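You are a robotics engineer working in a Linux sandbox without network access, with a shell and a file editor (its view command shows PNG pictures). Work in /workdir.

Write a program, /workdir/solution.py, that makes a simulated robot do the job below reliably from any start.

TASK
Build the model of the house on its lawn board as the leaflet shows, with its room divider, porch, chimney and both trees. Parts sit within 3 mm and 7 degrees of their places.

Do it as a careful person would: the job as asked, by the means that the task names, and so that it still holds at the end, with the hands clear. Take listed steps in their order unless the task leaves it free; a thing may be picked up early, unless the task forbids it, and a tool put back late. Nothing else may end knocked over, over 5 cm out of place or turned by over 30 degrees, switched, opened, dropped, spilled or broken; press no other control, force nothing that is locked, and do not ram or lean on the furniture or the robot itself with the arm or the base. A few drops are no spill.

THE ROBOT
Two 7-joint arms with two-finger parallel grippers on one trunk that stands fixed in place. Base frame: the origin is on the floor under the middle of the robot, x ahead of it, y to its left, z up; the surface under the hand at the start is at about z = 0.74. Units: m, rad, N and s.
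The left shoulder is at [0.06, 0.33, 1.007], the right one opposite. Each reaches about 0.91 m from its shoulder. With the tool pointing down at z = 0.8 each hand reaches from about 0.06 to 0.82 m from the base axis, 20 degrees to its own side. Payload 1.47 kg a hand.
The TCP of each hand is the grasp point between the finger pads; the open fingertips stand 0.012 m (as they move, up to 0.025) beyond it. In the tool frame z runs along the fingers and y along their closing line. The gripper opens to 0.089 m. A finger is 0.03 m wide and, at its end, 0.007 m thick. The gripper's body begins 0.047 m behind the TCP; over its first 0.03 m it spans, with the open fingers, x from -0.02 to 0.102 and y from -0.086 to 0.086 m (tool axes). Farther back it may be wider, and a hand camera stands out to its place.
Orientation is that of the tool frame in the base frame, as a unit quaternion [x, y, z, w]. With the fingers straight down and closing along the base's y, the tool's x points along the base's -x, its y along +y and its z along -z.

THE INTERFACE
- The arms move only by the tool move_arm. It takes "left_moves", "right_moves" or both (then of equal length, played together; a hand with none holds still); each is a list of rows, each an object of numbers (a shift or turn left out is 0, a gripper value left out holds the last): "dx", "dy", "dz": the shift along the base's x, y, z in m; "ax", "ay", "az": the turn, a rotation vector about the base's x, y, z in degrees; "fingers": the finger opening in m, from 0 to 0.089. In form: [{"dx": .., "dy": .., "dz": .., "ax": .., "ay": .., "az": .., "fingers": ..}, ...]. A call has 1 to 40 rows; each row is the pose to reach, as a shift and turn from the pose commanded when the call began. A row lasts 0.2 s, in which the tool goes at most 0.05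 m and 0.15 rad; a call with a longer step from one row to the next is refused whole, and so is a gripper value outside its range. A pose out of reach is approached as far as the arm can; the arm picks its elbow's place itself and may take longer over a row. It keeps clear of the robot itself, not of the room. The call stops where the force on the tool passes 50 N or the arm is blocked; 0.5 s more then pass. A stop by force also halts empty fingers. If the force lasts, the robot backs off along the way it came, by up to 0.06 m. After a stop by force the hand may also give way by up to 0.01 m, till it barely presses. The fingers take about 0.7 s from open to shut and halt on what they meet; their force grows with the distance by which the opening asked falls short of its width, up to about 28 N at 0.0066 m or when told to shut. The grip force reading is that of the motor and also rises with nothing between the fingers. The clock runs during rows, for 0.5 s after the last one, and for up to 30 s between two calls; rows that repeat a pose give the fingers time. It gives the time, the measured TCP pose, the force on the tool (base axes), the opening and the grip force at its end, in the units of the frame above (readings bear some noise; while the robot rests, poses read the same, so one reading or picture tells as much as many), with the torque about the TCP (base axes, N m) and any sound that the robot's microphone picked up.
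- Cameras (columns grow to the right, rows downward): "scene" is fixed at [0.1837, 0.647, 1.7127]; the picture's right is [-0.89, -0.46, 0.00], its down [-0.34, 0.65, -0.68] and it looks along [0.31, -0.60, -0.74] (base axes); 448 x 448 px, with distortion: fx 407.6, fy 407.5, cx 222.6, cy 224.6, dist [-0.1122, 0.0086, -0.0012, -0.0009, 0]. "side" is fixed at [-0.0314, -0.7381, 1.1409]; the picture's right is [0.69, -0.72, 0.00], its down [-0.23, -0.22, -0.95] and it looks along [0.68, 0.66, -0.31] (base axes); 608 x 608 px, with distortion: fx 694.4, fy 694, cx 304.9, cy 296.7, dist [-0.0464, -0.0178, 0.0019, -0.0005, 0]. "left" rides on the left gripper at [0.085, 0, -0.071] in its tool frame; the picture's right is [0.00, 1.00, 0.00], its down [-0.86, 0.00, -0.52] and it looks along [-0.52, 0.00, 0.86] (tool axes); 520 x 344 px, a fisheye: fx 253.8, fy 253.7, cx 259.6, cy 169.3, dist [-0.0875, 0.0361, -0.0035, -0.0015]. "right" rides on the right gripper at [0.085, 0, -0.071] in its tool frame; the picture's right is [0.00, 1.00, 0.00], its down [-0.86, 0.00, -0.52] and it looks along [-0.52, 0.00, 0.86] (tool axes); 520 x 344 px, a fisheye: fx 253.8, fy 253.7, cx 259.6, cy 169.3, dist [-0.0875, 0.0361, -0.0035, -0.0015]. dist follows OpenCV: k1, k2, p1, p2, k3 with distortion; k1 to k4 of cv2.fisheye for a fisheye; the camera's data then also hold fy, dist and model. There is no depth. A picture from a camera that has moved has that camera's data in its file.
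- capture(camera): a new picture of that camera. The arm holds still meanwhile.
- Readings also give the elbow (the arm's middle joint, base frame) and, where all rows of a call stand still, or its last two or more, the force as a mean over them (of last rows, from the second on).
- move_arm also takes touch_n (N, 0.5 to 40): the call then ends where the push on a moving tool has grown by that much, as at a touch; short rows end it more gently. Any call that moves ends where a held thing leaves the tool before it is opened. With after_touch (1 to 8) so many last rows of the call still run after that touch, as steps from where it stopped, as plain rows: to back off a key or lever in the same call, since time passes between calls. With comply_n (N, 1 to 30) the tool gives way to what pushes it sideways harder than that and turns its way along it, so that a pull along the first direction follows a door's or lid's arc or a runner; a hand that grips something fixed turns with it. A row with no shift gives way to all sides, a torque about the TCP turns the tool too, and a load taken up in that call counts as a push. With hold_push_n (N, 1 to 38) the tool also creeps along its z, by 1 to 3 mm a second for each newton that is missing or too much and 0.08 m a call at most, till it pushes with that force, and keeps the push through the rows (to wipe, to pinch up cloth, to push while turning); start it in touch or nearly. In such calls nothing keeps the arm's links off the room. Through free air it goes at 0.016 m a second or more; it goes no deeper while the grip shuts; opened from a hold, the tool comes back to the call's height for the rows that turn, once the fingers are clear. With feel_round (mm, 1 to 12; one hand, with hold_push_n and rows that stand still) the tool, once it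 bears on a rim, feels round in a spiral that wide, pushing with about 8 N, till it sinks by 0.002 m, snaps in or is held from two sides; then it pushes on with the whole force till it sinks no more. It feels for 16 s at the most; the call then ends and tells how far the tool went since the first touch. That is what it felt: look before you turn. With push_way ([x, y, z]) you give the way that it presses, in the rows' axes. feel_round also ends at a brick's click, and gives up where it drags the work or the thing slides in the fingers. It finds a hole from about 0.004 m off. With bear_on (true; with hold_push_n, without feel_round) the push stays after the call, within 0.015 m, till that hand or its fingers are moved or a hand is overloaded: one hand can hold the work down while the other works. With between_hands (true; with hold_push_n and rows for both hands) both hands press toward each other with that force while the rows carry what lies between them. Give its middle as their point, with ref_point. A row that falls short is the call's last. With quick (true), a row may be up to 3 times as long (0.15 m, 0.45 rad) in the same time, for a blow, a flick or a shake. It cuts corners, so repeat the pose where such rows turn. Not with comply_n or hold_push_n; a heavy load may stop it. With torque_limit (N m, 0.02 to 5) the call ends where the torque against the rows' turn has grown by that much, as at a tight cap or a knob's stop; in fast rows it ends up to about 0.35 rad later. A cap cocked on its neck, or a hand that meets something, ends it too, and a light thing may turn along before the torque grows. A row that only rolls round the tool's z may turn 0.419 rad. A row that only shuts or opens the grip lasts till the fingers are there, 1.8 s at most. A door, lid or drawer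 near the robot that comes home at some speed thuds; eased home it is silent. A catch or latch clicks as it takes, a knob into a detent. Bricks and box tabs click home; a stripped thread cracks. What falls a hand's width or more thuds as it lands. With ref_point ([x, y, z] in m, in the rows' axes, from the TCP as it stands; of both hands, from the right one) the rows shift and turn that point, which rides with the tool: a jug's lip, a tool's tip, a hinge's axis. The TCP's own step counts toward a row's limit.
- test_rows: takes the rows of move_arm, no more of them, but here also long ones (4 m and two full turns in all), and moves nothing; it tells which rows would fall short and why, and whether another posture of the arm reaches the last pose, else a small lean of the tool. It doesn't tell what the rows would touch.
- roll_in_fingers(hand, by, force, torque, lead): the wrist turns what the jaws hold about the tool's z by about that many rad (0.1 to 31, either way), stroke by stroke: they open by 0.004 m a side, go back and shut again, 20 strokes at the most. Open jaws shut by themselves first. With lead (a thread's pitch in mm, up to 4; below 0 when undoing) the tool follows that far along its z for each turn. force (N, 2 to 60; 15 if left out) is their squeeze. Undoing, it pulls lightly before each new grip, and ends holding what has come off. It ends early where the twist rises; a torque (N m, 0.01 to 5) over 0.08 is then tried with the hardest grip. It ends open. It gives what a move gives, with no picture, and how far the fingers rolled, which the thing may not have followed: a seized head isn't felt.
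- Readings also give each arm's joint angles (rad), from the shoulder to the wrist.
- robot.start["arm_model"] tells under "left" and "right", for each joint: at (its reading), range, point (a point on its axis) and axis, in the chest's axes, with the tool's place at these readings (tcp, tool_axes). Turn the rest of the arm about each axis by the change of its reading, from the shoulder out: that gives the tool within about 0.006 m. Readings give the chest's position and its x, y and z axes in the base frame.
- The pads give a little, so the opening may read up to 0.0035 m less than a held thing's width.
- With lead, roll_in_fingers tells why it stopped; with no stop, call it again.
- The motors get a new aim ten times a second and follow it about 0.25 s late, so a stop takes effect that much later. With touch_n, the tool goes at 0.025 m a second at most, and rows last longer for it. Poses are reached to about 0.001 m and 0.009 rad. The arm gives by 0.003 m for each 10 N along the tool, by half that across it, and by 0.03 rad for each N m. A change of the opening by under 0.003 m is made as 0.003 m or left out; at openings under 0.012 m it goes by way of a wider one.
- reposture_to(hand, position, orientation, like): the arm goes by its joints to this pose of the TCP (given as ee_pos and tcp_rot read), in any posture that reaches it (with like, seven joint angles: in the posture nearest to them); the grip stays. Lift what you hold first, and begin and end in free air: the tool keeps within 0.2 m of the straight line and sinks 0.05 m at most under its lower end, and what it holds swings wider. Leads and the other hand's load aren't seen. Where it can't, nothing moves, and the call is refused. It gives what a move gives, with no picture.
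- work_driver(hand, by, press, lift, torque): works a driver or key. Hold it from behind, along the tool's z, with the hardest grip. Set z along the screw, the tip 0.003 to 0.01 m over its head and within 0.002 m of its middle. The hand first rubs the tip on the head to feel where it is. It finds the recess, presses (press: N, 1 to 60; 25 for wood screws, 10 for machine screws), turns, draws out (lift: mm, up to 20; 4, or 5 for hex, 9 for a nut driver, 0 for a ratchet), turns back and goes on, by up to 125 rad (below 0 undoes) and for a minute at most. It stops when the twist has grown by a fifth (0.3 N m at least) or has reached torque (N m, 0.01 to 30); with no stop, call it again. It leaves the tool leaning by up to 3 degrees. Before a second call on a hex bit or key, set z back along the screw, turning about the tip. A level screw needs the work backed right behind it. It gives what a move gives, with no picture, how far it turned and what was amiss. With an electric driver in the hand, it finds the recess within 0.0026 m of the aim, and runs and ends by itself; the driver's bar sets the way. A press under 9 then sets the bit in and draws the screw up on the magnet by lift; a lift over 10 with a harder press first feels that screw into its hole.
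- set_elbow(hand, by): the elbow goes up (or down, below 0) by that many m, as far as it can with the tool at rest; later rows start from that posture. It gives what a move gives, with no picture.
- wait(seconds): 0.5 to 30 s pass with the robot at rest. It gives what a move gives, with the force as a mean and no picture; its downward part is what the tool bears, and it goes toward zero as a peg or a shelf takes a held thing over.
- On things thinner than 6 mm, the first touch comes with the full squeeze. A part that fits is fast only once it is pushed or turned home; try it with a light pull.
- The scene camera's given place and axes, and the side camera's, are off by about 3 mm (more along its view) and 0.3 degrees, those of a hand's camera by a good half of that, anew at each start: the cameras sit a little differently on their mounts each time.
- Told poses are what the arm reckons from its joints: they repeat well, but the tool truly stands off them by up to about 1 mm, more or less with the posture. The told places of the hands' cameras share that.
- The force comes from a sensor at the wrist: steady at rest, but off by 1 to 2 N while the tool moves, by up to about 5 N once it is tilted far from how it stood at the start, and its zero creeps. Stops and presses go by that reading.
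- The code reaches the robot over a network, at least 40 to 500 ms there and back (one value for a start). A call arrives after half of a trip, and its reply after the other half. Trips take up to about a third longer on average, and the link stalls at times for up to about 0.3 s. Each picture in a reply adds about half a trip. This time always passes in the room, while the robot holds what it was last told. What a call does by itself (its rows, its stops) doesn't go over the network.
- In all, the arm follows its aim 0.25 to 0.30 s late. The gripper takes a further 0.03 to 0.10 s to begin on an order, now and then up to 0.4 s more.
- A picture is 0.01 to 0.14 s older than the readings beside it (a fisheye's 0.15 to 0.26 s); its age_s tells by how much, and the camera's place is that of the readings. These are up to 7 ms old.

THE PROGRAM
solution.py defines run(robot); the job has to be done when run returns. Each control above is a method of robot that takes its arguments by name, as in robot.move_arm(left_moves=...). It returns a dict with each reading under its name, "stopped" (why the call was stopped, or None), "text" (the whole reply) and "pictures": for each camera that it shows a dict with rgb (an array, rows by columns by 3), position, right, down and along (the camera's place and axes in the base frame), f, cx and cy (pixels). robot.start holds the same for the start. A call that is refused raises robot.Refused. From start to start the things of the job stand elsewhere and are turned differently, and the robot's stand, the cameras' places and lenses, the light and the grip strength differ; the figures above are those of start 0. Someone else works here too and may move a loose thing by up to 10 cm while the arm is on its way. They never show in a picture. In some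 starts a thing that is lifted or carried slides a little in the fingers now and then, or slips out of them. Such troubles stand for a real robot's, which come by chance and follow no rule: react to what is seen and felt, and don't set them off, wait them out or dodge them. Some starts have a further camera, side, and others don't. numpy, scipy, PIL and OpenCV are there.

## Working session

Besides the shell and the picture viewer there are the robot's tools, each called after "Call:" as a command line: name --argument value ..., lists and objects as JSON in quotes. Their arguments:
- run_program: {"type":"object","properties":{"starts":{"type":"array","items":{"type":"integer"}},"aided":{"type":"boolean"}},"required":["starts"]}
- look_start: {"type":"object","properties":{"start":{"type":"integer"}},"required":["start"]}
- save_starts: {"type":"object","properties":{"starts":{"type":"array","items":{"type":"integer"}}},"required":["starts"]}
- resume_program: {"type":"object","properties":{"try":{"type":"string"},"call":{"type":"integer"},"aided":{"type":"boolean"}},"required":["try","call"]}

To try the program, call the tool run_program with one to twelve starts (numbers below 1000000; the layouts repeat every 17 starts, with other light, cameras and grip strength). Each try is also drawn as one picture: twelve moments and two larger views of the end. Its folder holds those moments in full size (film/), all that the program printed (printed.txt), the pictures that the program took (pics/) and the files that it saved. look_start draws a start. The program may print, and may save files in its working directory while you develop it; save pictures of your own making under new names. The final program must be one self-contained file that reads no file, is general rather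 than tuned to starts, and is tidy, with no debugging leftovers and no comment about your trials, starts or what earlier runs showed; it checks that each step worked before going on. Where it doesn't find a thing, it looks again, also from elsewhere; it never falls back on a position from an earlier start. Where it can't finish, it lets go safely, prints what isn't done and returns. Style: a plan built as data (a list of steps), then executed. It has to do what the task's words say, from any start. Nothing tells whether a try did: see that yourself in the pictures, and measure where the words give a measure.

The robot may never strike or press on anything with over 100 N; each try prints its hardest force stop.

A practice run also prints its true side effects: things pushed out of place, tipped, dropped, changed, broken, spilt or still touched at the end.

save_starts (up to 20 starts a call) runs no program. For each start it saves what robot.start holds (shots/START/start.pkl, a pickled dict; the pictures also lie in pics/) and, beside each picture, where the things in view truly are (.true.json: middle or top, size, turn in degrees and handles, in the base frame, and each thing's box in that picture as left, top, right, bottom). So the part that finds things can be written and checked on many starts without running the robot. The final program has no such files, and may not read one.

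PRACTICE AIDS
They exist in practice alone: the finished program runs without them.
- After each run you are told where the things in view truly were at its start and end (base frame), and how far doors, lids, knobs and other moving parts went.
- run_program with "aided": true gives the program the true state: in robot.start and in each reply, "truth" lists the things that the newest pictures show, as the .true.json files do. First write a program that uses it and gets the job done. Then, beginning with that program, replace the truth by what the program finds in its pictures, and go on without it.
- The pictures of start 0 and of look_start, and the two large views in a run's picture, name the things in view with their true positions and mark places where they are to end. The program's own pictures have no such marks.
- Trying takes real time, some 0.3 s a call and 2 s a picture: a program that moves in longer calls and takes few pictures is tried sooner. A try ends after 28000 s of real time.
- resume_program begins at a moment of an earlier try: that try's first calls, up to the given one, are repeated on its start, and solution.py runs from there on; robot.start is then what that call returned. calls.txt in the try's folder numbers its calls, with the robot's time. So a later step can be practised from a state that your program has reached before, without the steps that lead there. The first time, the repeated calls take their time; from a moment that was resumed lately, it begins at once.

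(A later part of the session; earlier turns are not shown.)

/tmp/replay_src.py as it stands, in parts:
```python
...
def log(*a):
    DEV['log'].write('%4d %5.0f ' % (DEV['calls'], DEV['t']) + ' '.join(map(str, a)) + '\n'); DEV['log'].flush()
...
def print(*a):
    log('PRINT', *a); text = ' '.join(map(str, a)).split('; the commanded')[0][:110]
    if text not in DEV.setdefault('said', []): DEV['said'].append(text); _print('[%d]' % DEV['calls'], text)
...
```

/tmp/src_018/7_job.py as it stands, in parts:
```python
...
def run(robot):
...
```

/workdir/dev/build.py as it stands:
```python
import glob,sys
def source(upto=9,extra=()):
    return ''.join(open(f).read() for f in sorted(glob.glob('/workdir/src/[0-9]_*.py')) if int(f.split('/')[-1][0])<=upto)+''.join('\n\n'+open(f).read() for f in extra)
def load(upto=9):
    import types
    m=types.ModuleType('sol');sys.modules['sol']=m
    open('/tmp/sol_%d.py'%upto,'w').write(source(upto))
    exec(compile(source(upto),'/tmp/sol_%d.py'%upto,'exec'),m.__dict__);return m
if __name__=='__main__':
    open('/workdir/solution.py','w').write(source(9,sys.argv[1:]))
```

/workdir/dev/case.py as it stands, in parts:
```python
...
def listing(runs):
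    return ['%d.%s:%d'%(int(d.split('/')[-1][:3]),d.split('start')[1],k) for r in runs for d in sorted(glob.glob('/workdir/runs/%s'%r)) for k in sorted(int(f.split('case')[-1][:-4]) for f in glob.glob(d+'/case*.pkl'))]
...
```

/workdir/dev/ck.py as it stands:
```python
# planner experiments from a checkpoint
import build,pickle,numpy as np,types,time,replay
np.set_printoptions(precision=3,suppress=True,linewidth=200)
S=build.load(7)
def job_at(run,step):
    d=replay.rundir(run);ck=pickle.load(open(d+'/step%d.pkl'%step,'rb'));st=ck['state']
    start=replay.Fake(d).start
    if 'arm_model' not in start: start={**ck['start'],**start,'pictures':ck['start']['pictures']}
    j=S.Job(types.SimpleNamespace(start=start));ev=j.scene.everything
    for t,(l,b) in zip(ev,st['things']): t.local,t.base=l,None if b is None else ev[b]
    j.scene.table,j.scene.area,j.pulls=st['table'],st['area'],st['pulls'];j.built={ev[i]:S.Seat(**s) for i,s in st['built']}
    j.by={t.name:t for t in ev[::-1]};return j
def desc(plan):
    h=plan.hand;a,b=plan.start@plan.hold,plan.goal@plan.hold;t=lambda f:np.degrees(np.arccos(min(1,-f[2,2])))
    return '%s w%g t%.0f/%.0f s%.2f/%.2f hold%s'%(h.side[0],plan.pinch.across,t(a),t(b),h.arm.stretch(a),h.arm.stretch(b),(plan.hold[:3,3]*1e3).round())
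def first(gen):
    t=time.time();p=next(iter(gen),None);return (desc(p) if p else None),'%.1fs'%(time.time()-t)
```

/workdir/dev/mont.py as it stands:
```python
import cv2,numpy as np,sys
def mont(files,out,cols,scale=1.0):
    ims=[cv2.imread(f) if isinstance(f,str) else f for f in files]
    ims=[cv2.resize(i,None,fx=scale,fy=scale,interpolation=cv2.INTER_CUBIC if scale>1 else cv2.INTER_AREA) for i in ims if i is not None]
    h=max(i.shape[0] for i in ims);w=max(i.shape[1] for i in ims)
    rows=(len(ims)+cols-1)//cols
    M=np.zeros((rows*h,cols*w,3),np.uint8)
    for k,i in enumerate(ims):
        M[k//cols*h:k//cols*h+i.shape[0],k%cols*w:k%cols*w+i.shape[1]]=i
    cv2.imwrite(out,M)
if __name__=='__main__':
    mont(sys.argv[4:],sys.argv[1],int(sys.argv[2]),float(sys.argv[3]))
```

Call:
run_program --starts '[0,2,3,5,7,8,9,12]' --aided true

```text
start 0: the program ran to its end; ended at 650 s after 342 calls; force stops 0; side effects: none; picture: runs/018_start0/film.png
truly, at the start (base frame, m): room divider middle [0.603, 0.296, 0.784], turned -92.0 degrees; doorway wall middle [0.647, 0.295, 0.788], turned -92.0 degrees; window wall middle [0.691, 0.293, 0.788], turned -92.0 degrees; gable wall middle [0.735, 0.291, 0.806], turned -92.0 degrees; gable wall middle [0.779, 0.289, 0.806], turned -92.0 degrees; model door middle [0.482, -0.214, 0.777], turned -90.0 degrees; porch column middle [0.482, -0.27, 0.782], turned -90.0 degrees; porch column middle [0.482, -0.326, 0.782], turned -90.0 degrees; model fir middle [0.441, -0.135, 0.755], turned -34.0 degrees; model maple middle [0.464, -0.421, 0.772], turned 47.0 degrees; model chimney middle [0.538, -0.326, 0.818], turned -90.0 degrees; porch canopy middle [0.476, 0.026, 0.745], turned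 -96.0 degrees; model roof middle [0.682, -0.34, 0.771], turned 111.0 degrees; small parts holder middle [0.51, -0.27, 0.749], turned -90.0 degrees; lawn board middle [0.63, 0.0, 0.75], turned -90.0 degrees
truly, at the end (base frame, m): room divider middle [0.655, 0.034, 0.786], turned 180.0 degrees; doorway wall middle [0.604, -0.001, 0.79], turned -90.0 degrees; window wall middle [0.706, 0.0, 0.79], turned -90.0 degrees; gable wall middle [0.53, 0.172, 0.758], turned -159.0 degrees; gable wall middle [0.655, 0.081, 0.808], turned 180.0 degrees; model door middle [0.604, 0.0, 0.779], turned -90.0 degrees; porch column middle [0.482, -0.27, 0.782], turned -90.0 degrees; porch column middle [0.482, -0.326, 0.782], turned -90.0 degrees; model fir middle [0.441, -0.135, 0.755], turned -34.0 degrees; model maple middle [0.464, -0.421, 0.772], turned 47.0 degrees; model chimney middle [0.538, -0.326, 0.818], turned -90.0 degrees; porch canopy middle [0.476, 0.026, 0.745], turned -96.0 degrees; model roof middle [0.682, -0.34, 0.771], turned 111.0 degrees; small parts holder middle [0.51, -0.27, 0.749], turned -90.0 degrees
[193] gable: FORCED DROP
[225] gable: the fingers closed on 0.0 mm
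[258] gable: there was no way to take it from where it lay
[289] SKIPPED the gable could not be done
[340] The gable has left its place.
[340] Stopped: the gable could not be done.
[340] Not done: inspect, build column, build column, build canopy, build roof, build chimney, push_back board, build

start 2: the program ran to its end; ended at 1913 s after 974 calls; force stops 0; side effects: none; picture: runs/018_start2/film.png
truly, at the start (base frame, m): room divider middle [0.629, 0.394, 0.784], turned -120.0 degrees; doorway wall middle [0.667, 0.372, 0.788], turned -120.0 degrees; window wall middle [0.705, 0.35, 0.788], turned -120.0 degrees; gable wall middle [0.743, 0.328, 0.806], turned -120.0 degrees; gable wall middle [0.781, 0.306, 0.806], turned -120.0 degrees; model door middle [0.544, -0.145, 0.777], turned -89.0 degrees; porch column middle [0.544, -0.201, 0.782], turned -89.0 degrees; porch column middle [0.545, -0.257, 0.782], turned -89.0 degrees; model fir middle [0.521, -0.03, 0.765], turned 173.0 degrees; model maple middle [0.515, -0.39, 0.772], turned 32.0 degrees; model chimney middle [0.601, -0.257, 0.818], turned -89.0 degrees; porch canopy middle [0.52, -0.038, 0.745], turned -116.0 degrees; model roof middle [0.739, -0.332, 0.771], turned -100.0 degrees; small parts holder middle [0.572, -0.201, 0.749], turned -89.0 degrees; lawn board middle [0.68, 0.05, 0.75], turned -90.0 degrees; wall holder middle [0.705, 0.35, 0.749], turned -120.0 degrees
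truly, at the end (base frame, m): room divider middle [0.694, 0.087, 0.786], turned 180.0 degrees; doorway wall middle [0.643, 0.052, 0.79], turned -90.0 degrees; window wall middle [0.745, 0.052, 0.79], turned -90.0 degrees; gable wall middle [0.693, -0.029, 0.808], turned -180.0 degrees; gable wall middle [0.694, 0.133, 0.808], turned -180.0 degrees; model door middle [0.643, 0.052, 0.779], turned -90.0 degrees; porch column middle [0.606, -0.107, 0.745], turned 94.0 degrees; porch column middle [0.545, -0.257, 0.782], turned -89.0 degrees; model fir middle [0.521, 0.262, 0.755], turned -179.0 degrees; model maple middle [0.515, -0.39, 0.772], turned 32.0 degrees; model chimney middle [0.601, -0.257, 0.818], turned -89.0 degrees; porch canopy middle [0.543, -0.318, 0.755], turned -149.0 degrees; model roof middle [0.739, -0.332, 0.771], turned -100.0 degrees
[70] door: FORCED DROP
[102] door: there was no way to take it from where it lay
[240] pull on the board: FORCED DROP
[295] window wall: FORCED DROP
[394] gable: FORCED DROP
[538] gable: it does not go home
[713] gable: it had to be put down
[871] column: FORCED DROP
[906] column: there was no way to take it from where it lay
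[932] column: the column is not where it was
[956] SKIPPED the column could not be done
[956] column: the column is still in the way
[956] canopy: the column is still in the way
[956] SKIPPED the canopy could not be done
[956] roof: the column is still in the way
[956] SKIPPED the roof could not be done
[956] chimney: the column is still in the way
[956] SKIPPED the chimney could not be done
[965] maple: the column is still in the way
[965] SKIPPED the maple could not be done
[965] fir: the column is still in the way
[965] SKIPPED the fir could not be done
[972] The column has left its place.
[972] Stopped: the column could not be done.
[972] Not done: inspect

start 3: the program ran to its end; ended at 1874 s after 1154 calls; force stops 0; side effects: model column0 on the floor; picture: runs/018_start3/film.png
truly, at the start (base frame, m): room divider middle [0.659, 0.25, 0.784], turned -86.0 degrees; doorway wall middle [0.703, 0.253, 0.788], turned -86.0 degrees; window wall middle [0.747, 0.256, 0.788], turned -86.0 degrees; gable wall middle [0.791, 0.259, 0.806], turned -86.0 degrees; gable wall middle [0.835, 0.261, 0.806], turned -86.0 degrees; model door middle [0.476, -0.264, 0.777], turned -95.0 degrees; porch column middle [0.471, -0.32, 0.782], turned -95.0 degrees; porch column middle [0.466, -0.376, 0.782], turned -95.0 degrees; model fir middle [0.464, 0.025, 0.755], turned 6.0 degrees; model maple middle [0.48, -0.081, 0.782], turned -83.0 degrees; model chimney middle [0.522, -0.381, 0.818], turned -95.0 degrees; porch canopy middle [0.47, -0.107, 0.745], turned -97.0 degrees; model roof middle [0.657, -0.404, 0.771], turned -97.0 degrees; small parts holder middle [0.499, -0.322, 0.749], turned -95.0 degrees; lawn board middle [0.63, -0.05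, 0.75], turned -90.0 degrees
truly, at the end (base frame, m): room divider middle [0.654, -0.016, 0.786], turned 180.0 degrees; doorway wall middle [0.603, -0.05, 0.79], turned -90.0 degrees; window wall middle [0.705, -0.051, 0.79], turned -90.0 degrees; gable wall middle [0.654, -0.132, 0.808], turned 180.0 degrees; gable wall middle [0.654, 0.03, 0.808], turned 0.0 degrees; model door middle [0.603, -0.05, 0.779], turned -90.0 degrees; porch column middle [0.253, -0.163, 0.005], turned -32.0 degrees; porch column middle [0.587, -0.055, 0.765], turned -18.0 degrees; model fir middle [0.574, 0.072, 0.795], turned 53.0 degrees; model maple middle [0.574, -0.173, 0.784], turned -104.0 degrees; model chimney middle [0.682, -0.101, 0.82], turned -91.0 degrees; porch canopy middle [0.543, 0.211, 0.745], turned -60.0 degrees; model roof middle [0.654, -0.051, 0.847], turned -90.0 degrees; small parts holder middle [0.497, -0.323, 0.749], turned -95.0 degrees
[305] column: FORCED DROP
[328] column: there was no way to take it from where it lay
[328] SKIPPED the column could not be done
[433] canopy: it did not stay in its place
[483] canopy: it has moved
[623] canopy: the arm can't follow the path
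[623] SKIPPED the canopy could not be done
[627] roof: it has moved
[798] chimney: it does not go home
[1014] chimney: it had to be put down
[1147] The column has left its place.
[1153] Stopped: the column could not be done.
[1153] Not done: inspect

start 5: the program ran to its end; ended at 3001 s after 1475 calls; force stops 0; side effects: model maple on the floor; picture: runs/018_start5/film.png
truly, at the start (base frame, m): room divider middle [0.694, 0.403, 0.784], turned -124.0 degrees; doorway wall middle [0.731, 0.379, 0.788], turned -124.0 degrees; window wall middle [0.767, 0.354, 0.788], turned -124.0 degrees; gable wall middle [0.803, 0.329, 0.806], turned -124.0 degrees; gable wall middle [0.84, 0.304, 0.806], turned -124.0 degrees; model door middle [0.524, -0.155, 0.777], turned -91.0 degrees; porch column middle [0.522, -0.211, 0.782], turned -91.0 degrees; porch column middle [0.521, -0.266, 0.782], turned -91.0 degrees; model fir middle [0.553, -0.375, 0.755], turned -23.0 degrees; model maple middle [0.53, 0.062, 0.772], turned 138.0 degrees; model chimney middle [0.577, -0.268, 0.818], turned -91.0 degrees; porch canopy middle [0.522, -0.064, 0.745], turned 111.0 degrees; model roof middle [0.728, -0.295, 0.771], turned -116.0 degrees; small parts holder middle [0.55, -0.211, 0.749], turned -91.0 degrees; lawn board middle [0.68, 0.05, 0.75], turned -90.0 degrees
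truly, at the end (base frame, m): room divider middle [0.557, 0.284, 0.744], turned -60.0 degrees; doorway wall middle [0.685, 0.212, 0.791], turned -101.0 degrees; window wall middle [0.756, 0.05, 0.79], turned 90.0 degrees; gable wall middle [0.582, 0.206, 0.763], turned -57.0 degrees; gable wall middle [0.825, 0.313, 0.806], turned -124.0 degrees; model door middle [0.863, 0.047, 0.744], turned -30.0 degrees; porch column middle [0.522, -0.211, 0.782], turned -91.0 degrees; porch column middle [0.521, -0.267, 0.782], turned -91.0 degrees; model fir middle [0.553, -0.375, 0.755], turned -23.0 degrees; model maple middle [0.418, -0.059, 0.023], turned -101.0 degrees; model chimney middle [0.577, -0.268, 0.818], turned -91.0 degrees; porch canopy middle [0.523, -0.064, 0.745], turned 111.0 degrees; model roof middle [0.728, -0.295, 0.771], turned -116.0 degrees; lawn board middle [0.68, 0.05, 0.75], turned -90.0 degrees; wall holder middle [0.752, 0.363, 0.749], turned -124.0 degrees
[46] divider: stopped in row 15 (left hand): the held thing left the tool
[89] divider: the arm can't follow the path
[399] SKIPPED the divider could not be done
[408] door: the fingers met something
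[439] door: FORCED DROP
[517] door: the maple is nowhere to be seen
[757] SKIPPED the door could not be done
[793] doorway wall: FORCED DROP
[855] doorway wall: the maple is nowhere to be seen
[1175] SKIPPED the doorway wall could not be done
[1225] gable: FORCED DROP
[1286] gable: the maple is nowhere to be seen
[1476] dev time cap

start 7: the program ran to its end; ended at 1602 s after 757 calls; force stops 0; side effects: none; picture: runs/018_start7/film.png
truly, at the start (base frame, m): room divider middle [0.582, 0.362, 0.784], turned -104.0 degrees; doorway wall middle [0.624, 0.351, 0.788], turned -104.0 degrees; window wall middle [0.667, 0.34, 0.788], turned -104.0 degrees; gable wall middle [0.709, 0.329, 0.806], turned -104.0 degrees; gable wall middle [0.752, 0.318, 0.806], turned -104.0 degrees; model door middle [0.481, -0.174, 0.777], turned -91.0 degrees; porch column middle [0.48, -0.23, 0.782], turned -91.0 degrees; porch column middle [0.479, -0.286, 0.782], turned -91.0 degrees; model fir middle [0.474, -0.351, 0.758], turned -169.0 degrees; model maple middle [0.781, -0.104, 0.772], turned -101.0 degrees; model chimney middle [0.535, -0.287, 0.818], turned -91.0 degrees; porch canopy middle [0.472, 0.071, 0.745], turned 103.0 degrees; model roof middle [0.676, -0.307, 0.771], turned -70.0 degrees; small parts holder middle [0.508, -0.231, 0.749], turned -91.0 degrees; lawn board middle [0.63, 0.05, 0.75], turned -90.0 degrees
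truly, at the end (base frame, m): room divider middle [0.655, 0.085, 0.786], turned -180.0 degrees; doorway wall middle [0.604, 0.05, 0.79], turned -90.0 degrees; window wall middle [0.706, 0.049, 0.79], turned 90.0 degrees; gable wall middle [0.726, 0.268, 0.802], turned -102.0 degrees; gable wall middle [0.766, 0.314, 0.805], turned -104.0 degrees; model door middle [0.604, 0.05, 0.779], turned -90.0 degrees; porch column middle [0.48, -0.23, 0.782], turned -91.0 degrees; porch column middle [0.479, -0.286, 0.782], turned -91.0 degrees; model fir middle [0.473, -0.352, 0.758], turned -171.0 degrees; model maple middle [0.781, -0.104, 0.772], turned -101.0 degrees; model chimney middle [0.535, -0.287, 0.818], turned -91.0 degrees; porch canopy middle [0.472, 0.071, 0.745], turned 103.0 degrees; model roof middle [0.676, -0.307, 0.771], turned -70.0 degrees; small parts holder middle [0.508, -0.231, 0.749], turned -91.0 degrees
[34] divider: FORCED DROP
[66] divider: there was no way to take it from where it lay
[87] divider: the arm can't follow the path
[209] divider: stopped in row 10 (left hand): the held thing left the tool
[333] SKIPPED the divider could not be done
[342] door: the fingers met something
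[394] doorway wall: the right arm refused: it found no way there; nothing moved
[458] window wall: FORCED DROP
[530] gable: FORCED DROP
[562] gable: stopped in row 4 (left hand): the held thing left the tool
[584] gable: there was no way to take it from where it lay
[584] SKIPPED the gable could not be done
[591] The divider has left its place.
[742] The gable has left its place.
[754] Stopped: the gable could not be done.
[754] Not done: inspect, build column, build column, build canopy, build roof, build chimney, push_back board, build

start 8: the program ran to its end; ended at 1216 s after 583 calls; force stops 0; side effects: none; picture: runs/018_start8/film.png
truly, at the start (base frame, m): room divider middle [0.503, 0.373, 0.784], turned -97.0 degrees; doorway wall middle [0.547, 0.368, 0.788], turned -97.0 degrees; window wall middle [0.59, 0.363, 0.788], turned -97.0 degrees; gable wall middle [0.634, 0.358, 0.806], turned -97.0 degrees; gable wall middle [0.678, 0.353, 0.806], turned -97.0 degrees; model door middle [0.422, -0.154, 0.777], turned -87.0 degrees; porch column middle [0.425, -0.21, 0.782], turned -87.0 degrees; porch column middle [0.428, -0.265, 0.782], turned -87.0 degrees; model fir middle [0.384, 0.068, 0.755], turned 165.0 degrees; model maple middle [0.481, -0.207, 0.782], turned -87.0 degrees; model chimney middle [0.484, -0.263, 0.818], turned -87.0 degrees; porch canopy middle [0.428, -0.05, 0.745], turned -98.0 degrees; model roof middle [0.621, -0.23, 0.771], turned -85.0 degrees; small parts holder middle [0.453, -0.208, 0.749], turned -87.0 degrees; lawn board middle [0.58, 0.05, 0.75], turned -90.0 degrees; wall holder middle [0.59, 0.363, 0.749], turned -97.0 degrees
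truly, at the end (base frame, m): room divider middle [0.605, 0.085, 0.786], turned 180.0 degrees; doorway wall middle [0.554, 0.05, 0.79], turned -90.0 degrees; window wall middle [0.656, 0.05, 0.79], turned -90.0 degrees; gable wall middle [0.582, 0.263, 0.758], turned 164.0 degrees; gable wall middle [0.705, 0.3, 0.759], turned 129.0 degrees; model door middle [0.554, 0.05, 0.779], turned 90.0 degrees; porch column middle [0.425, -0.21, 0.782], turned -87.0 degrees; porch column middle [0.428, -0.266, 0.782], turned -87.0 degrees; model fir middle [0.384, 0.068, 0.755], turned 165.0 degrees; model maple middle [0.48, -0.207, 0.782], turned -87.0 degrees; model chimney middle [0.484, -0.263, 0.818], turned -87.0 degrees; porch canopy middle [0.428, -0.049, 0.745], turned -99.0 degrees; model roof middle [0.621, -0.23, 0.771], turned -85.0 degrees; wall holder middle [0.59, 0.363, 0.749], turned -97.0 degrees; small parts holder middle [0.453, -0.208, 0.749], turned -87.0 degrees
[35] divider: FORCED DROP
[102] door: FORCED DROP
[265] gable: FORCED DROP
[297] gable: there was no way to take it from where it lay
[297] SKIPPED the gable could not be done
[340] The gable has left its place.
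[448] gable: it has moved
[581] Stopped: the gable could not be done.
[581] Not done: inspect, build column, build column, build canopy, build roof, build chimney, push_back board, build

start 9: the program ran to its end; ended at 2670 s after 1243 calls; force stops 0; side effects: model divider on the floor; model fir on the floor; picture: runs/018_start9/film.png
truly, at the start (base frame, m): room divider middle [0.673, 0.219, 0.784], turned -86.0 degrees; doorway wall middle [0.717, 0.222, 0.788], turned -86.0 degrees; window wall middle [0.761, 0.225, 0.788], turned -86.0 degrees; gable wall middle [0.805, 0.229, 0.806], turned -86.0 degrees; gable wall middle [0.849, 0.232, 0.806], turned -86.0 degrees; model door middle [0.509, -0.249, 0.777], turned -89.0 degrees; porch column middle [0.51, -0.305, 0.782], turned -89.0 degrees; porch column middle [0.511, -0.361, 0.782], turned -89.0 degrees; model fir middle [0.505, -0.153, 0.765], turned -171.0 degrees; model maple middle [0.52, -0.451, 0.772], turned 141.0 degrees; model chimney middle [0.567, -0.36, 0.818], turned -89.0 degrees; porch canopy middle [0.514, -0.14, 0.745], turned -110.0 degrees; model roof middle [0.701, -0.357, 0.771], turned 88.0 degrees; small parts holder middle [0.538, -0.304, 0.749], turned -89.0 degrees
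truly, at the end (base frame, m): room divider middle [0.308, 0.075, 0.004], turned -145.0 degrees; doorway wall middle [0.654, -0.05, 0.79], turned -90.0 degrees; window wall middle [0.66, 0.218, 0.788], turned -86.0 degrees; gable wall middle [0.704, 0.221, 0.806], turned -86.0 degrees; gable wall middle [0.748, 0.224, 0.806], turned -86.0 degrees; model door middle [0.618, -0.138, 0.764], turned -90.0 degrees; porch column middle [0.51, -0.305, 0.782], turned -89.0 degrees; porch column middle [0.508, -0.366, 0.782], turned -87.0 degrees; model fir middle [0.791, -0.399, 0.015], turned 1.0 degrees; model maple middle [0.52, -0.451, 0.772], turned 141.0 degrees; model chimney middle [0.567, -0.36, 0.818], turned -89.0 degrees; porch canopy middle [0.514, -0.14, 0.745], turned -110.0 degrees; model roof middle [0.701, -0.357, 0.771], turned 88.0 degrees; small parts holder middle [0.538, -0.304, 0.749], turned -89.0 degrees
[90] divider: FORCED DROP
[132] divider: the divider is nowhere to be seen
[452] SKIPPED the divider could not be done
[465] door: FORCED DROP
[508] door: the divider is nowhere to be seen
[828] SKIPPED the door could not be done
[877] pull on the board: FORCED DROP
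[922] pull on the board: the divider is nowhere to be seen
[1242] Stopped: the pull on the board could not be done.
[1242] Not done: draw_near board, build window wall, build gable, build gable, push_back rack, inspect, build column,

start 12: the program ran to its end; ended at 1169 s after 730 calls; force stops 0; side effects: none; picture: runs/018_start12/film.png
truly, at the start (base frame, m): room divider middle [0.609, 0.206, 0.784], turned -103.0 degrees; doorway wall middle [0.652, 0.196, 0.788], turned -103.0 degrees; window wall middle [0.695, 0.186, 0.788], turned -103.0 degrees; gable wall middle [0.738, 0.176, 0.806], turned -103.0 degrees; gable wall middle [0.781, 0.166, 0.806], turned -103.0 degrees; model door middle [0.465, -0.307, 0.777], turned -96.0 degrees; porch column middle [0.459, -0.363, 0.782], turned -96.0 degrees; porch column middle [0.453, -0.419, 0.782], turned -96.0 degrees; model fir middle [0.44, -0.472, 0.755], turned -142.0 degrees; model maple middle [0.77, -0.275, 0.772], turned 85.0 degrees; model chimney middle [0.509, -0.425, 0.818], turned -96.0 degrees; porch canopy middle [0.479, -0.15, 0.745], turned -88.0 degrees; model roof middle [0.666, -0.421, 0.771], turned -2.0 degrees; small parts holder middle [0.487, -0.366, 0.749], turned -96.0 degrees; lawn board middle [0.63, -0.1, 0.75], turned -90.0 degrees
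truly, at the end (base frame, m): room divider middle [0.655, -0.065, 0.786], turned -180.0 degrees; doorway wall middle [0.604, -0.1, 0.79], turned -90.0 degrees; window wall middle [0.706, -0.1, 0.79], turned -90.0 degrees; gable wall middle [0.655, -0.181, 0.808], turned -180.0 degrees; gable wall middle [0.655, -0.019, 0.808], turned 180.0 degrees; model door middle [0.604, -0.1, 0.779], turned -90.0 degrees; porch column middle [0.576, -0.072, 0.784], turned -90.0 degrees; porch column middle [0.576, -0.128, 0.784], turned -45.0 degrees; model fir middle [0.576, 0.022, 0.795], turned 13.0 degrees; model maple middle [0.575, -0.222, 0.784], turned 103.0 degrees; model chimney middle [0.683, -0.15, 0.82], turned -90.0 degrees; porch canopy middle [0.576, -0.1, 0.813], turned -90.0 degrees; model roof middle [0.655, -0.101, 0.847], turned -90.0 degrees; small parts holder middle [0.487, -0.366, 0.749], turned -96.0 degrees
[81] door: FORCED DROP
[419] canopy: it has moved
[466] canopy: it does not sit well
[556] chimney: FORCED DROP
[730] The house is built.
```

```bash
cd /workdir/dev; cat > lg.sh <<'EOF'
#!/bin/bash
# lg.sh run.start from to [all]
d=$(ls -d /workdir/runs/$(printf %03d ${1%.*})_start${1#*.})
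awk -v a=$2 -v b=$3 '$1>=a && $1<=b' $d/log.txt | { if [ -z "$4" ]; then grep -v "  move\|  repo\|   fit\|inhand\|locate \(board\|rack\|holder\) . views True\|locate .* 8 views True.*\] \['[0-9/.]*'\] "; else cat; fi; } | sed "s/ \+/ /g; s/'0\/0.00',\? \?//g; s/'//g; s/\[ /[/g" | cut -c1-${W:-190} | uniq -f2
EOF
chmod +x lg.sh; ./lg.sh 18.0 190 300; python3 case.py $(python3 -c "
from case import listing
print(' '.join(listing(['018*'])))" | tr ' ' '\n' | grep -v "^18.12" | head -40 | tr '\n' ' ') > /tmp/o.txt; cat /tmp/o.txt
```

```text
 193 334 grip l 0 w0.0 F [0.7, 0.2, -0.8]
 193 334 PRINT gable: FORCED DROP
 194 335 grip l 0.012 w12.0 F [0.5, 0.4, -0.7]
 215 371 locate gable 8 views True [591.7 159.6 760.2] tilt 101 true[1.7 1.6 -1.8] t101 NEW [635/0.92, 632/0.92, 635/0.92, 629/0.92, 608/0.92, 609/0.92, ] 20.6s
 215 371 HANDOVER gable
 215 371 TAKE gable left tilt 18/45 stretch 0.80/0.57 hold [-0. 13.2 -8.5] to [488.1 39.2 909.3]
 218 396 locate gable 1 views True [588.3 160.4 759.5] tilt 100 true[-1.7 2.4 -2.5] t101 [-3.5 0.5 -0.8 0.3 -0. -0.3] [97/0.84, ] 0.3s
 220 400 locate fir 1 views True [437.2 -134.3 753.4] tilt 101 true[-3.8 0.7 -1.6] t101 [-5. 0. 0.6 0. -0. -0.5] [23/0.87] 0.1s
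 220 400 locate gable 1 views True [587.5 160.2 760.4] tilt 100 true[-2.5 2.2 -1.6] t101 [-0.9 -0.4 0.8 -0. 0. -0.2] [222/0.91, ] 0.7s
 223 405 text move_arm stopped in row 9 (left hand): the force on the tool changed by as much as was asked; the commanded pose now lies on the rows line, as far along as the tool got
 225 408 grip l 0 w0.0 F [-1.6, -0.9, 7.1]
 225 408 PRINT gable: the fingers closed on 0.0 mm
 226 410 grip l 0.012 w11.6 F [-0.2, -0.2, 3.1]
 248 445 locate gable 8 views True [577.4 140.5 763. ] tilt 90 true[2.4 1.5 -1. ] t90 NEW [468/0.85, 466/0.85, 468/0.85, 464/0.85, 466/0.85, ] 14.9s
 248 445 SLIDE gable
 252 473 locate gable 1 views True [572.8 139.5 763.7] tilt 90 true[-2.2 0.5 -0.3] t90 [-4.6 -1. 0.6 -0.1 0.3 0. ] [248/0.91, ] 0.5s
 253 477 text move_arm stopped in row 14 (left hand): the force on the tool changed by as much as was asked; the commanded pose now lies on the rows line, as far along as the tool got
 255 483 rub [-35.3 35.4 -0. ] [-35.9 35.8 8.4]
 258 486 locate gable 1 views True [547.3 164.2 760.2] tilt 101 true[-2.7 1.2 0.2] t102 [7.6 -11.8 8.2 -16.2 -0.1 -3.6] [269/0.93, ] 6.0s
 258 486 PRINT gable: there was no way to take it from where it lay
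 258 486 HANDOVER gable
 258 486 TAKE gable left tilt 17/45 stretch 0.73/0.57 hold [0. 13.2 -8.5] to [488.1 39.2 909.3]
 261 496 locate gable 1 views True [548.2 166.1 758.2] tilt 102 true[-1.8 3.1 -1.8] t102 [0.6 1.8 -1.5 -0.4 -0.3 -0.3] [103/0.85, ] 0.6s
 263 500 locate fir 1 views True [437.6 -134.3 753.4] tilt 101 true[-3.4 0.7 -1.6] t101 [-5.1 0.4 0.5 0. -0. 0.4] [41/0.99] 0.1s
 263 500 locate gable 1 views True [547.7 165.3 759.2] tilt 102 true[-2.3 2.3 -0.8] t102 [-0.4 -0.7 1.2 -0.2 -0.2 0.1] [300/0.97, ] 0.4s
 267 507 text move_arm stopped in row 1 (left hand): the held thing left the tool; the commanded pose is now the measured one
 267 507 grip l 0 w0.0 F [0.1, 0.6, 1.3]
 267 507 PRINT gable: the fingers closed on 0.0 mm
 268 508 grip l 0.012 w12.0 F [-0.1, -0.6, 2.2]
 289 542 locate gable 8 views True [533.9 173.4 742.9] tilt 90 true[3.9 1.4 -15.1] t105 NEW [552/0.88, 549/0.88, 552/0.88, 657/0.92, 552/0.88, 51/0.56, ] 11.6s
 289 542 SLIDE gable
 289 542 PRINT gable: there was no way to take it from where it lay
 289 542 SLIDE gable
 289 542 PRINT gable: there was no way to take it from where it lay
 289 542 SLIDE gable
 289 542 PRINT gable: there was no way to take it from where it lay
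 289 542 SLIDE gable
 289 542 PRINT gable: there was no way to take it from where it lay
 289 542 SLIDE gable
 289 542 PRINT gable: there was no way to take it from where it lay
 289 542 SLIDE gable
 289 542 PRINT gable: there was no way to take it from where it lay
 289 542 PRINT SKIPPED the gable could not be done
 289 542 STEP 8 build gable real 668 cpu 133
 289 542 TAKE gable left tilt 0/0 stretch 0.95/0.89 hold [0. -0. 108.6] to [657. 81.5 750.8]
 294 565 locate board 1 views False [] 1.2s
 298 572 grip l 0 w8.0 F [0.0, 0.2, -0.2]
18.0:215 gable [592. 160. 760.] tilt 101 true [ 2.  2. -2.] 101
18.0:248 gable [577. 141. 763.] tilt 90 true [ 2.  2. -1.] 90
18.0:258 gable [547. 164. 760.] tilt 101 true [-3.  1.  0.] 102
18.0:289 gable [534. 173. 743.] tilt 90 true [  4.   1. -15.] 105
18.0:340 gable [534. 173. 743.] tilt 90 true [  4.   1. -15.] 105
18.2:92 door [566. -82. 752.] tilt 90 true [ 1. -2. -0.] 90
18.2:102 door [566. -52. 752.] tilt 90 true [-0.  0. -0.] 90
18.2:317 window wall [639. 274. 758.] tilt 70 true [ 2. -1.  1.] 72
18.2:415 gable [668. 147. 765.] tilt 90 true [ 1. -1.  1.] 90
18.2:726 gable [ 563. -479.  795.] tilt 0 true [-1.  1. -1.] 0
18.2:896 column [581.  -1. 766.] tilt 90 true [ 2. -2. -0.] 90
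18.2:906 column [579. -29. 765.] tilt 90 true [-1. -9.  0.] 90
18.2:917 column [581. -39. 765.] tilt 90 true [ 1. -1.  0.] 90
18.2:928 column [580. -65. 766.] tilt 90 true [-1. -8.  1.] 90
18.2:934 column [580. -57. 766.] tilt 90 true [-1.  0.  1.] 90
18.2:945 column [582. -75. 766.] tilt 90 true [ 1. -1.  1.] 90
18.2:956 column [574. -89. 755.] tilt 90 true [ -8.   5. -15.] 51
18.2:972 column [574. -89. 755.] tilt 90 true [-32.  18.  10.] 90
18.3:328 column [835. -65. 745.] tilt 90 true [279.   6. -21.] 90
18.3:358 canopy [ 469. -109.  745.] tilt 0 true [-1. -2.  0.] 0
18.3:455 canopy [573. -36. 791.] tilt 48 true [ 1. -1. -2.] 47
18.3:483 canopy [537. 152. 763.] tilt 90 true [-0. -3.  0.] 90
18.3:542 canopy [573. -51. 774.] tilt 1 true [-0. -1. -1.] 0
18.3:544 canopy [569. -48. 766.] tilt 2 true [-4.  2. -9.] 0
18.3:547 canopy [571. -50. 787.] tilt 65 true [-2. -0. 12.] 0
18.3:549 canopy [571. -50. 777.] tilt 35 true [-2.  0.  2.] 0
18.3:609 canopy [567. -48. 771.] tilt 14 true [ 0. -2.  0.] 15
18.3:611 canopy [565. -46. 766.] tilt 1 true [-2. -0. -5.] 15
18.3:616 canopy [564. -46. 770.] tilt 14 true [-3. -0. -1.] 15
18.3:660 roof [ 656. -406.  772.] tilt 0 true [-1. -2.  1.] 0
18.3:1102 fir [463.  24. 755.] tilt 101 true [-1. -1.  0.] 101
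18.3:1147 column [838. -46. 746.] tilt 90 true [251.   9. -19.] 90
18.3:1149 column [838. -46. 746.] tilt 90 true [251.   9. -19.] 90
18.3:1151 column [838. -46. 746.] tilt 90 true [251.   9. -19.] 90
18.3:1153 column [838. -46. 746.] tilt 90 true [251.   9. -19.] 90
18.5:68 divider [688. 102. 763.] tilt 90 true [ 1. -1. -1.] 90
18.5:103 divider [558. 309. 743.] tilt 90 true [-1. -0. -1.] 90
18.5:141 divider [557. 303. 743.] tilt 90 true [ 0. -2. -1.] 90
18.5:180 divider [557. 303. 743.] tilt 90 true [ 0. -2. -1.] 90
18.5:219 divider [557. 303. 743.] tilt 90 true [-0. -2. -1.] 90
```

```bash
cd /workdir; tail -qn1 runs/018*/log.txt; ls -l --time-style=full-iso runs/018*/log.txt | cut -c30-; grep -h "STEP" runs/018_start5/log.txt runs/018_start12/log.txt | cut -c1-100; ls runs/018_start5/pics | wc -l; df -h . | tail -1
```

```text
 342   650 END real 771 cpu 149
 730  1169 END real 1402 cpu 255
 974  1913 END real 3197 cpu 1172
1154  1874 END real 2860 cpu 770
1476  3001 END real 3020 cpu 680
 757  1602 END real 11371 cpu 9580
 583  1216 END real 1355 cpu 299
1243  2669 END real 2394 cpu 430
42 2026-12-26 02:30:13.606038691 +0000 runs/018_start0/log.txt
67 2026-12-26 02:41:13.154066510 +0000 runs/018_start12/log.txt
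81 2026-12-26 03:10:42.846141152 +0000 runs/018_start2/log.txt
88 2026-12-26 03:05:35.730128199 +0000 runs/018_start3/log.txt
36 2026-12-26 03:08:09.278134675 +0000 runs/018_start5/log.txt
44 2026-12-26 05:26:56.714485912 +0000 runs/018_start7/log.txt
12 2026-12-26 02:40:28.774064638 +0000 runs/018_start8/log.txt
52 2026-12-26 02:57:18.466107225 +0000 runs/018_start9/log.txt
   0     0 STEP 0 survey  real 0 cpu 1
  20    35 STEP 1 draw_near rack [ 487.5 -554.6  904.7  622.8] real 179 cpu 42
  35    88 STEP 2 build divider  real 210 cpu 44
 399   812 STEP 3 build door  real 1029 cpu 257
 757  1534 STEP 4 build doorway wall  real 1716 cpu 403
1175  2380 STEP 5 draw_near board  real 2488 cpu 556
1175  2380 STEP 6 build window wall  real 2488 cpu 556
1209  2442 STEP 7 build gable  real 2538 cpu 563
   0     0 STEP 0 survey  real 0 cpu 1
  20    34 STEP 1 draw_near rack [ 414.3 -649.7  821.8  430.9] real 177 cpu 41
  35    90 STEP 2 build divider  real 210 cpu 44
  65   128 STEP 3 build door  real 252 cpu 50
 158   284 STEP 4 build doorway wall  real 391 cpu 67
 207   354 STEP 5 draw_near board  real 475 cpu 82
 207   354 STEP 6 build window wall  real 475 cpu 82
 242   410 STEP 7 build gable  real 535 cpu 94
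 283   469 STEP 8 build gable  real 599 cpu 104
 321   522 STEP 9 push_back rack  real 657 cpu 115
 331   544 STEP 10 inspect  real 672 cpu 115
 338   554 STEP 11 build column  real 690 cpu 120
 381   613 STEP 12 build column  real 752 cpu 129
 414   659 STEP 13 build canopy  real 794 cpu 136
 507   790 STEP 14 build roof  real 942 cpu 163
 540   840 STEP 15 build chimney  real 1002 cpu 176
 611   961 STEP 16 push_back board  real 1140 cpu 200
 611   961 STEP 17 build maple  real 1140 cpu 200
 644  1009 STEP 18 build fir  real 1204 cpu 210
 718  1135 STEP 19 inspect  real 1359 cpu 241
 727  1151 STEP 20 withdraw  real 1394 cpu 255
1024
/dev/vda        252G  4.6G   77G   6% /
```

```bash
cd /workdir/dev; export OMP_NUM_THREADS=1 OPENBLAS_NUM_THREADS=1; python3 case.py 18.0:215 18.0:248 18.0:258 18.0:289 18.2:102 18.2:896 18.2:934 18.2:956 18.3:328 18.5:68 18.5:103 $(python3 -c "
from case import listing
l=listing(['018_start7']);print(' '.join(l[:2]+l[-3:-1]))")  $(python3 -c "
from case import listing
l=listing(['018_start8']);print(' '.join(l[2:7]))"); ./lg.sh 18.0 220 226 all;  ./lg.sh 18.0 263 268 all
```

```text
18.0:215 gable [592. 160. 760.] tilt 101 true [ 2.  2. -2.] 101
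18.0:248 gable [577. 141. 763.] tilt 90 true [ 2.  2. -1.] 90
18.0:258 gable [547. 164. 760.] tilt 101 true [-3.  1.  0.] 102
18.0:289 gable [534. 173. 743.] tilt 90 true [  4.   1. -15.] 105
18.2:102 door [566. -52. 752.] tilt 90 true [-0.  0. -0.] 90
18.2:896 column [581.  -1. 766.] tilt 90 true [ 2. -2. -0.] 90
18.2:934 column [580. -57. 766.] tilt 90 true [-1.  0.  1.] 90
18.2:956 column [574. -89. 755.] tilt 90 true [ -8.   5. -15.] 51
18.3:328 column [835. -65. 745.] tilt 90 true [279.   6. -21.] 90
18.5:68 divider [688. 102. 763.] tilt 90 true [ 1. -1. -1.] 90
18.5:103 divider [558. 309. 743.] tilt 90 true [-1. -0. -1.] 90
18.7:56 divider [519. 292. 756.] tilt 111 true [ 2. -0.  0.] 111
18.7:66 divider [506. 270. 744.] tilt 90 true [-1.  1.  0.] 90
18.7:750 gable [728. 267. 803.] tilt 40 true [ 2. -1.  1.] 41
18.7:752 gable [728. 267. 803.] tilt 40 true [ 2. -1.  1.] 41
18.8:286 gable [611. 271. 760.] tilt 74 true [ 0.  1. -0.] 73
18.8:297 gable [568. 255. 745.] tilt 90 true [-15.  -9. -13.] 76
18.8:333 gable [705. 300. 760.] tilt 101 true [0. 0. 1.] 101
18.8:340 gable [583. 264. 758.] tilt 77 true [ 0. -0.  0.] 76
18.8:372 gable [583. 263. 757.] tilt 78 true [ 1.  0. -1.] 76
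 220 400 locate fir 1 views True [437.2 -134.3 753.4] tilt 101 true[-3.8 0.7 -1.6] t101 [-5. 0. 0.6 0. -0. -0.5] [23/0.87] 0.1s
 220 400 locate gable 1 views True [587.5 160.2 760.4] tilt 100 true[-2.5 2.2 -1.6] t101 [-0.9 -0.4 0.8 -0. 0. -0.2] [222/0.91, ] 0.7s
 222 402 move l by [-4.4 -2.3 -9.3] err [0.2 -0.2 0.6 -0.3 0.3 -0.2] F [-0.4, 0.1, 0.0] w88.7 
 223 405 text move_arm stopped in row 9 (left hand): the force on the tool changed by as much as was asked; the commanded pose now lies on the rows line, as far along as the tool got
 223 405 move l by [-0.3 -10.5 -33.9] err [0.2 1.2 3.7 0.1 -0. -0.1] F [-0.5, -0.1, 1.2] w88.7 5
 224 406 move l by [0. 0. 1.5] err [-0.1 0.2 -0.4 -0.1 0. -0. ] F [-0.2, -0.1, -0.1] w88.7 
 225 408 grip l 0 w0.0 F [-1.6, -0.9, 7.1]
 225 408 PRINT gable: the fingers closed on 0.0 mm
 226 410 grip l 0.012 w11.6 F [-0.2, -0.2, 3.1]
 263 500 locate fir 1 views True [437.6 -134.3 753.4] tilt 101 true[-3.4 0.7 -1.6] t101 [-5.1 0.4 0.5 0. -0. 0.4] [41/0.99] 0.1s
 263 500 locate gable 1 views True [547.7 165.3 759.2] tilt 102 true[-2.3 2.3 -0.8] t102 [-0.4 -0.7 1.2 -0.2 -0.2 0.1] [300/0.97, ] 0.4s
 265 502 move l by [-0. -1.3 -9.3] err [-0.1 -0.1 0.5 0.1 0.4 -0. ] F [0.3, 0.2, -0.5] w88.7 
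 266 504 move l by [0.1 -10.3 -33.9] err [0.5 -0.6 0.7 -0.1 -0.4 -0.1] F [0.8, -0.1, 0.3] w88.7 5
 267 507 text move_arm stopped in row 1 (left hand): the held thing left the tool; the commanded pose is now the measured one
 267 507 grip l 0 w0.0 F [0.1, 0.6, 1.3]
 267 507 PRINT gable: the fingers closed on 0.0 mm
 268 508 grip l 0.012 w12.0 F [-0.1, -0.6, 2.2]
```

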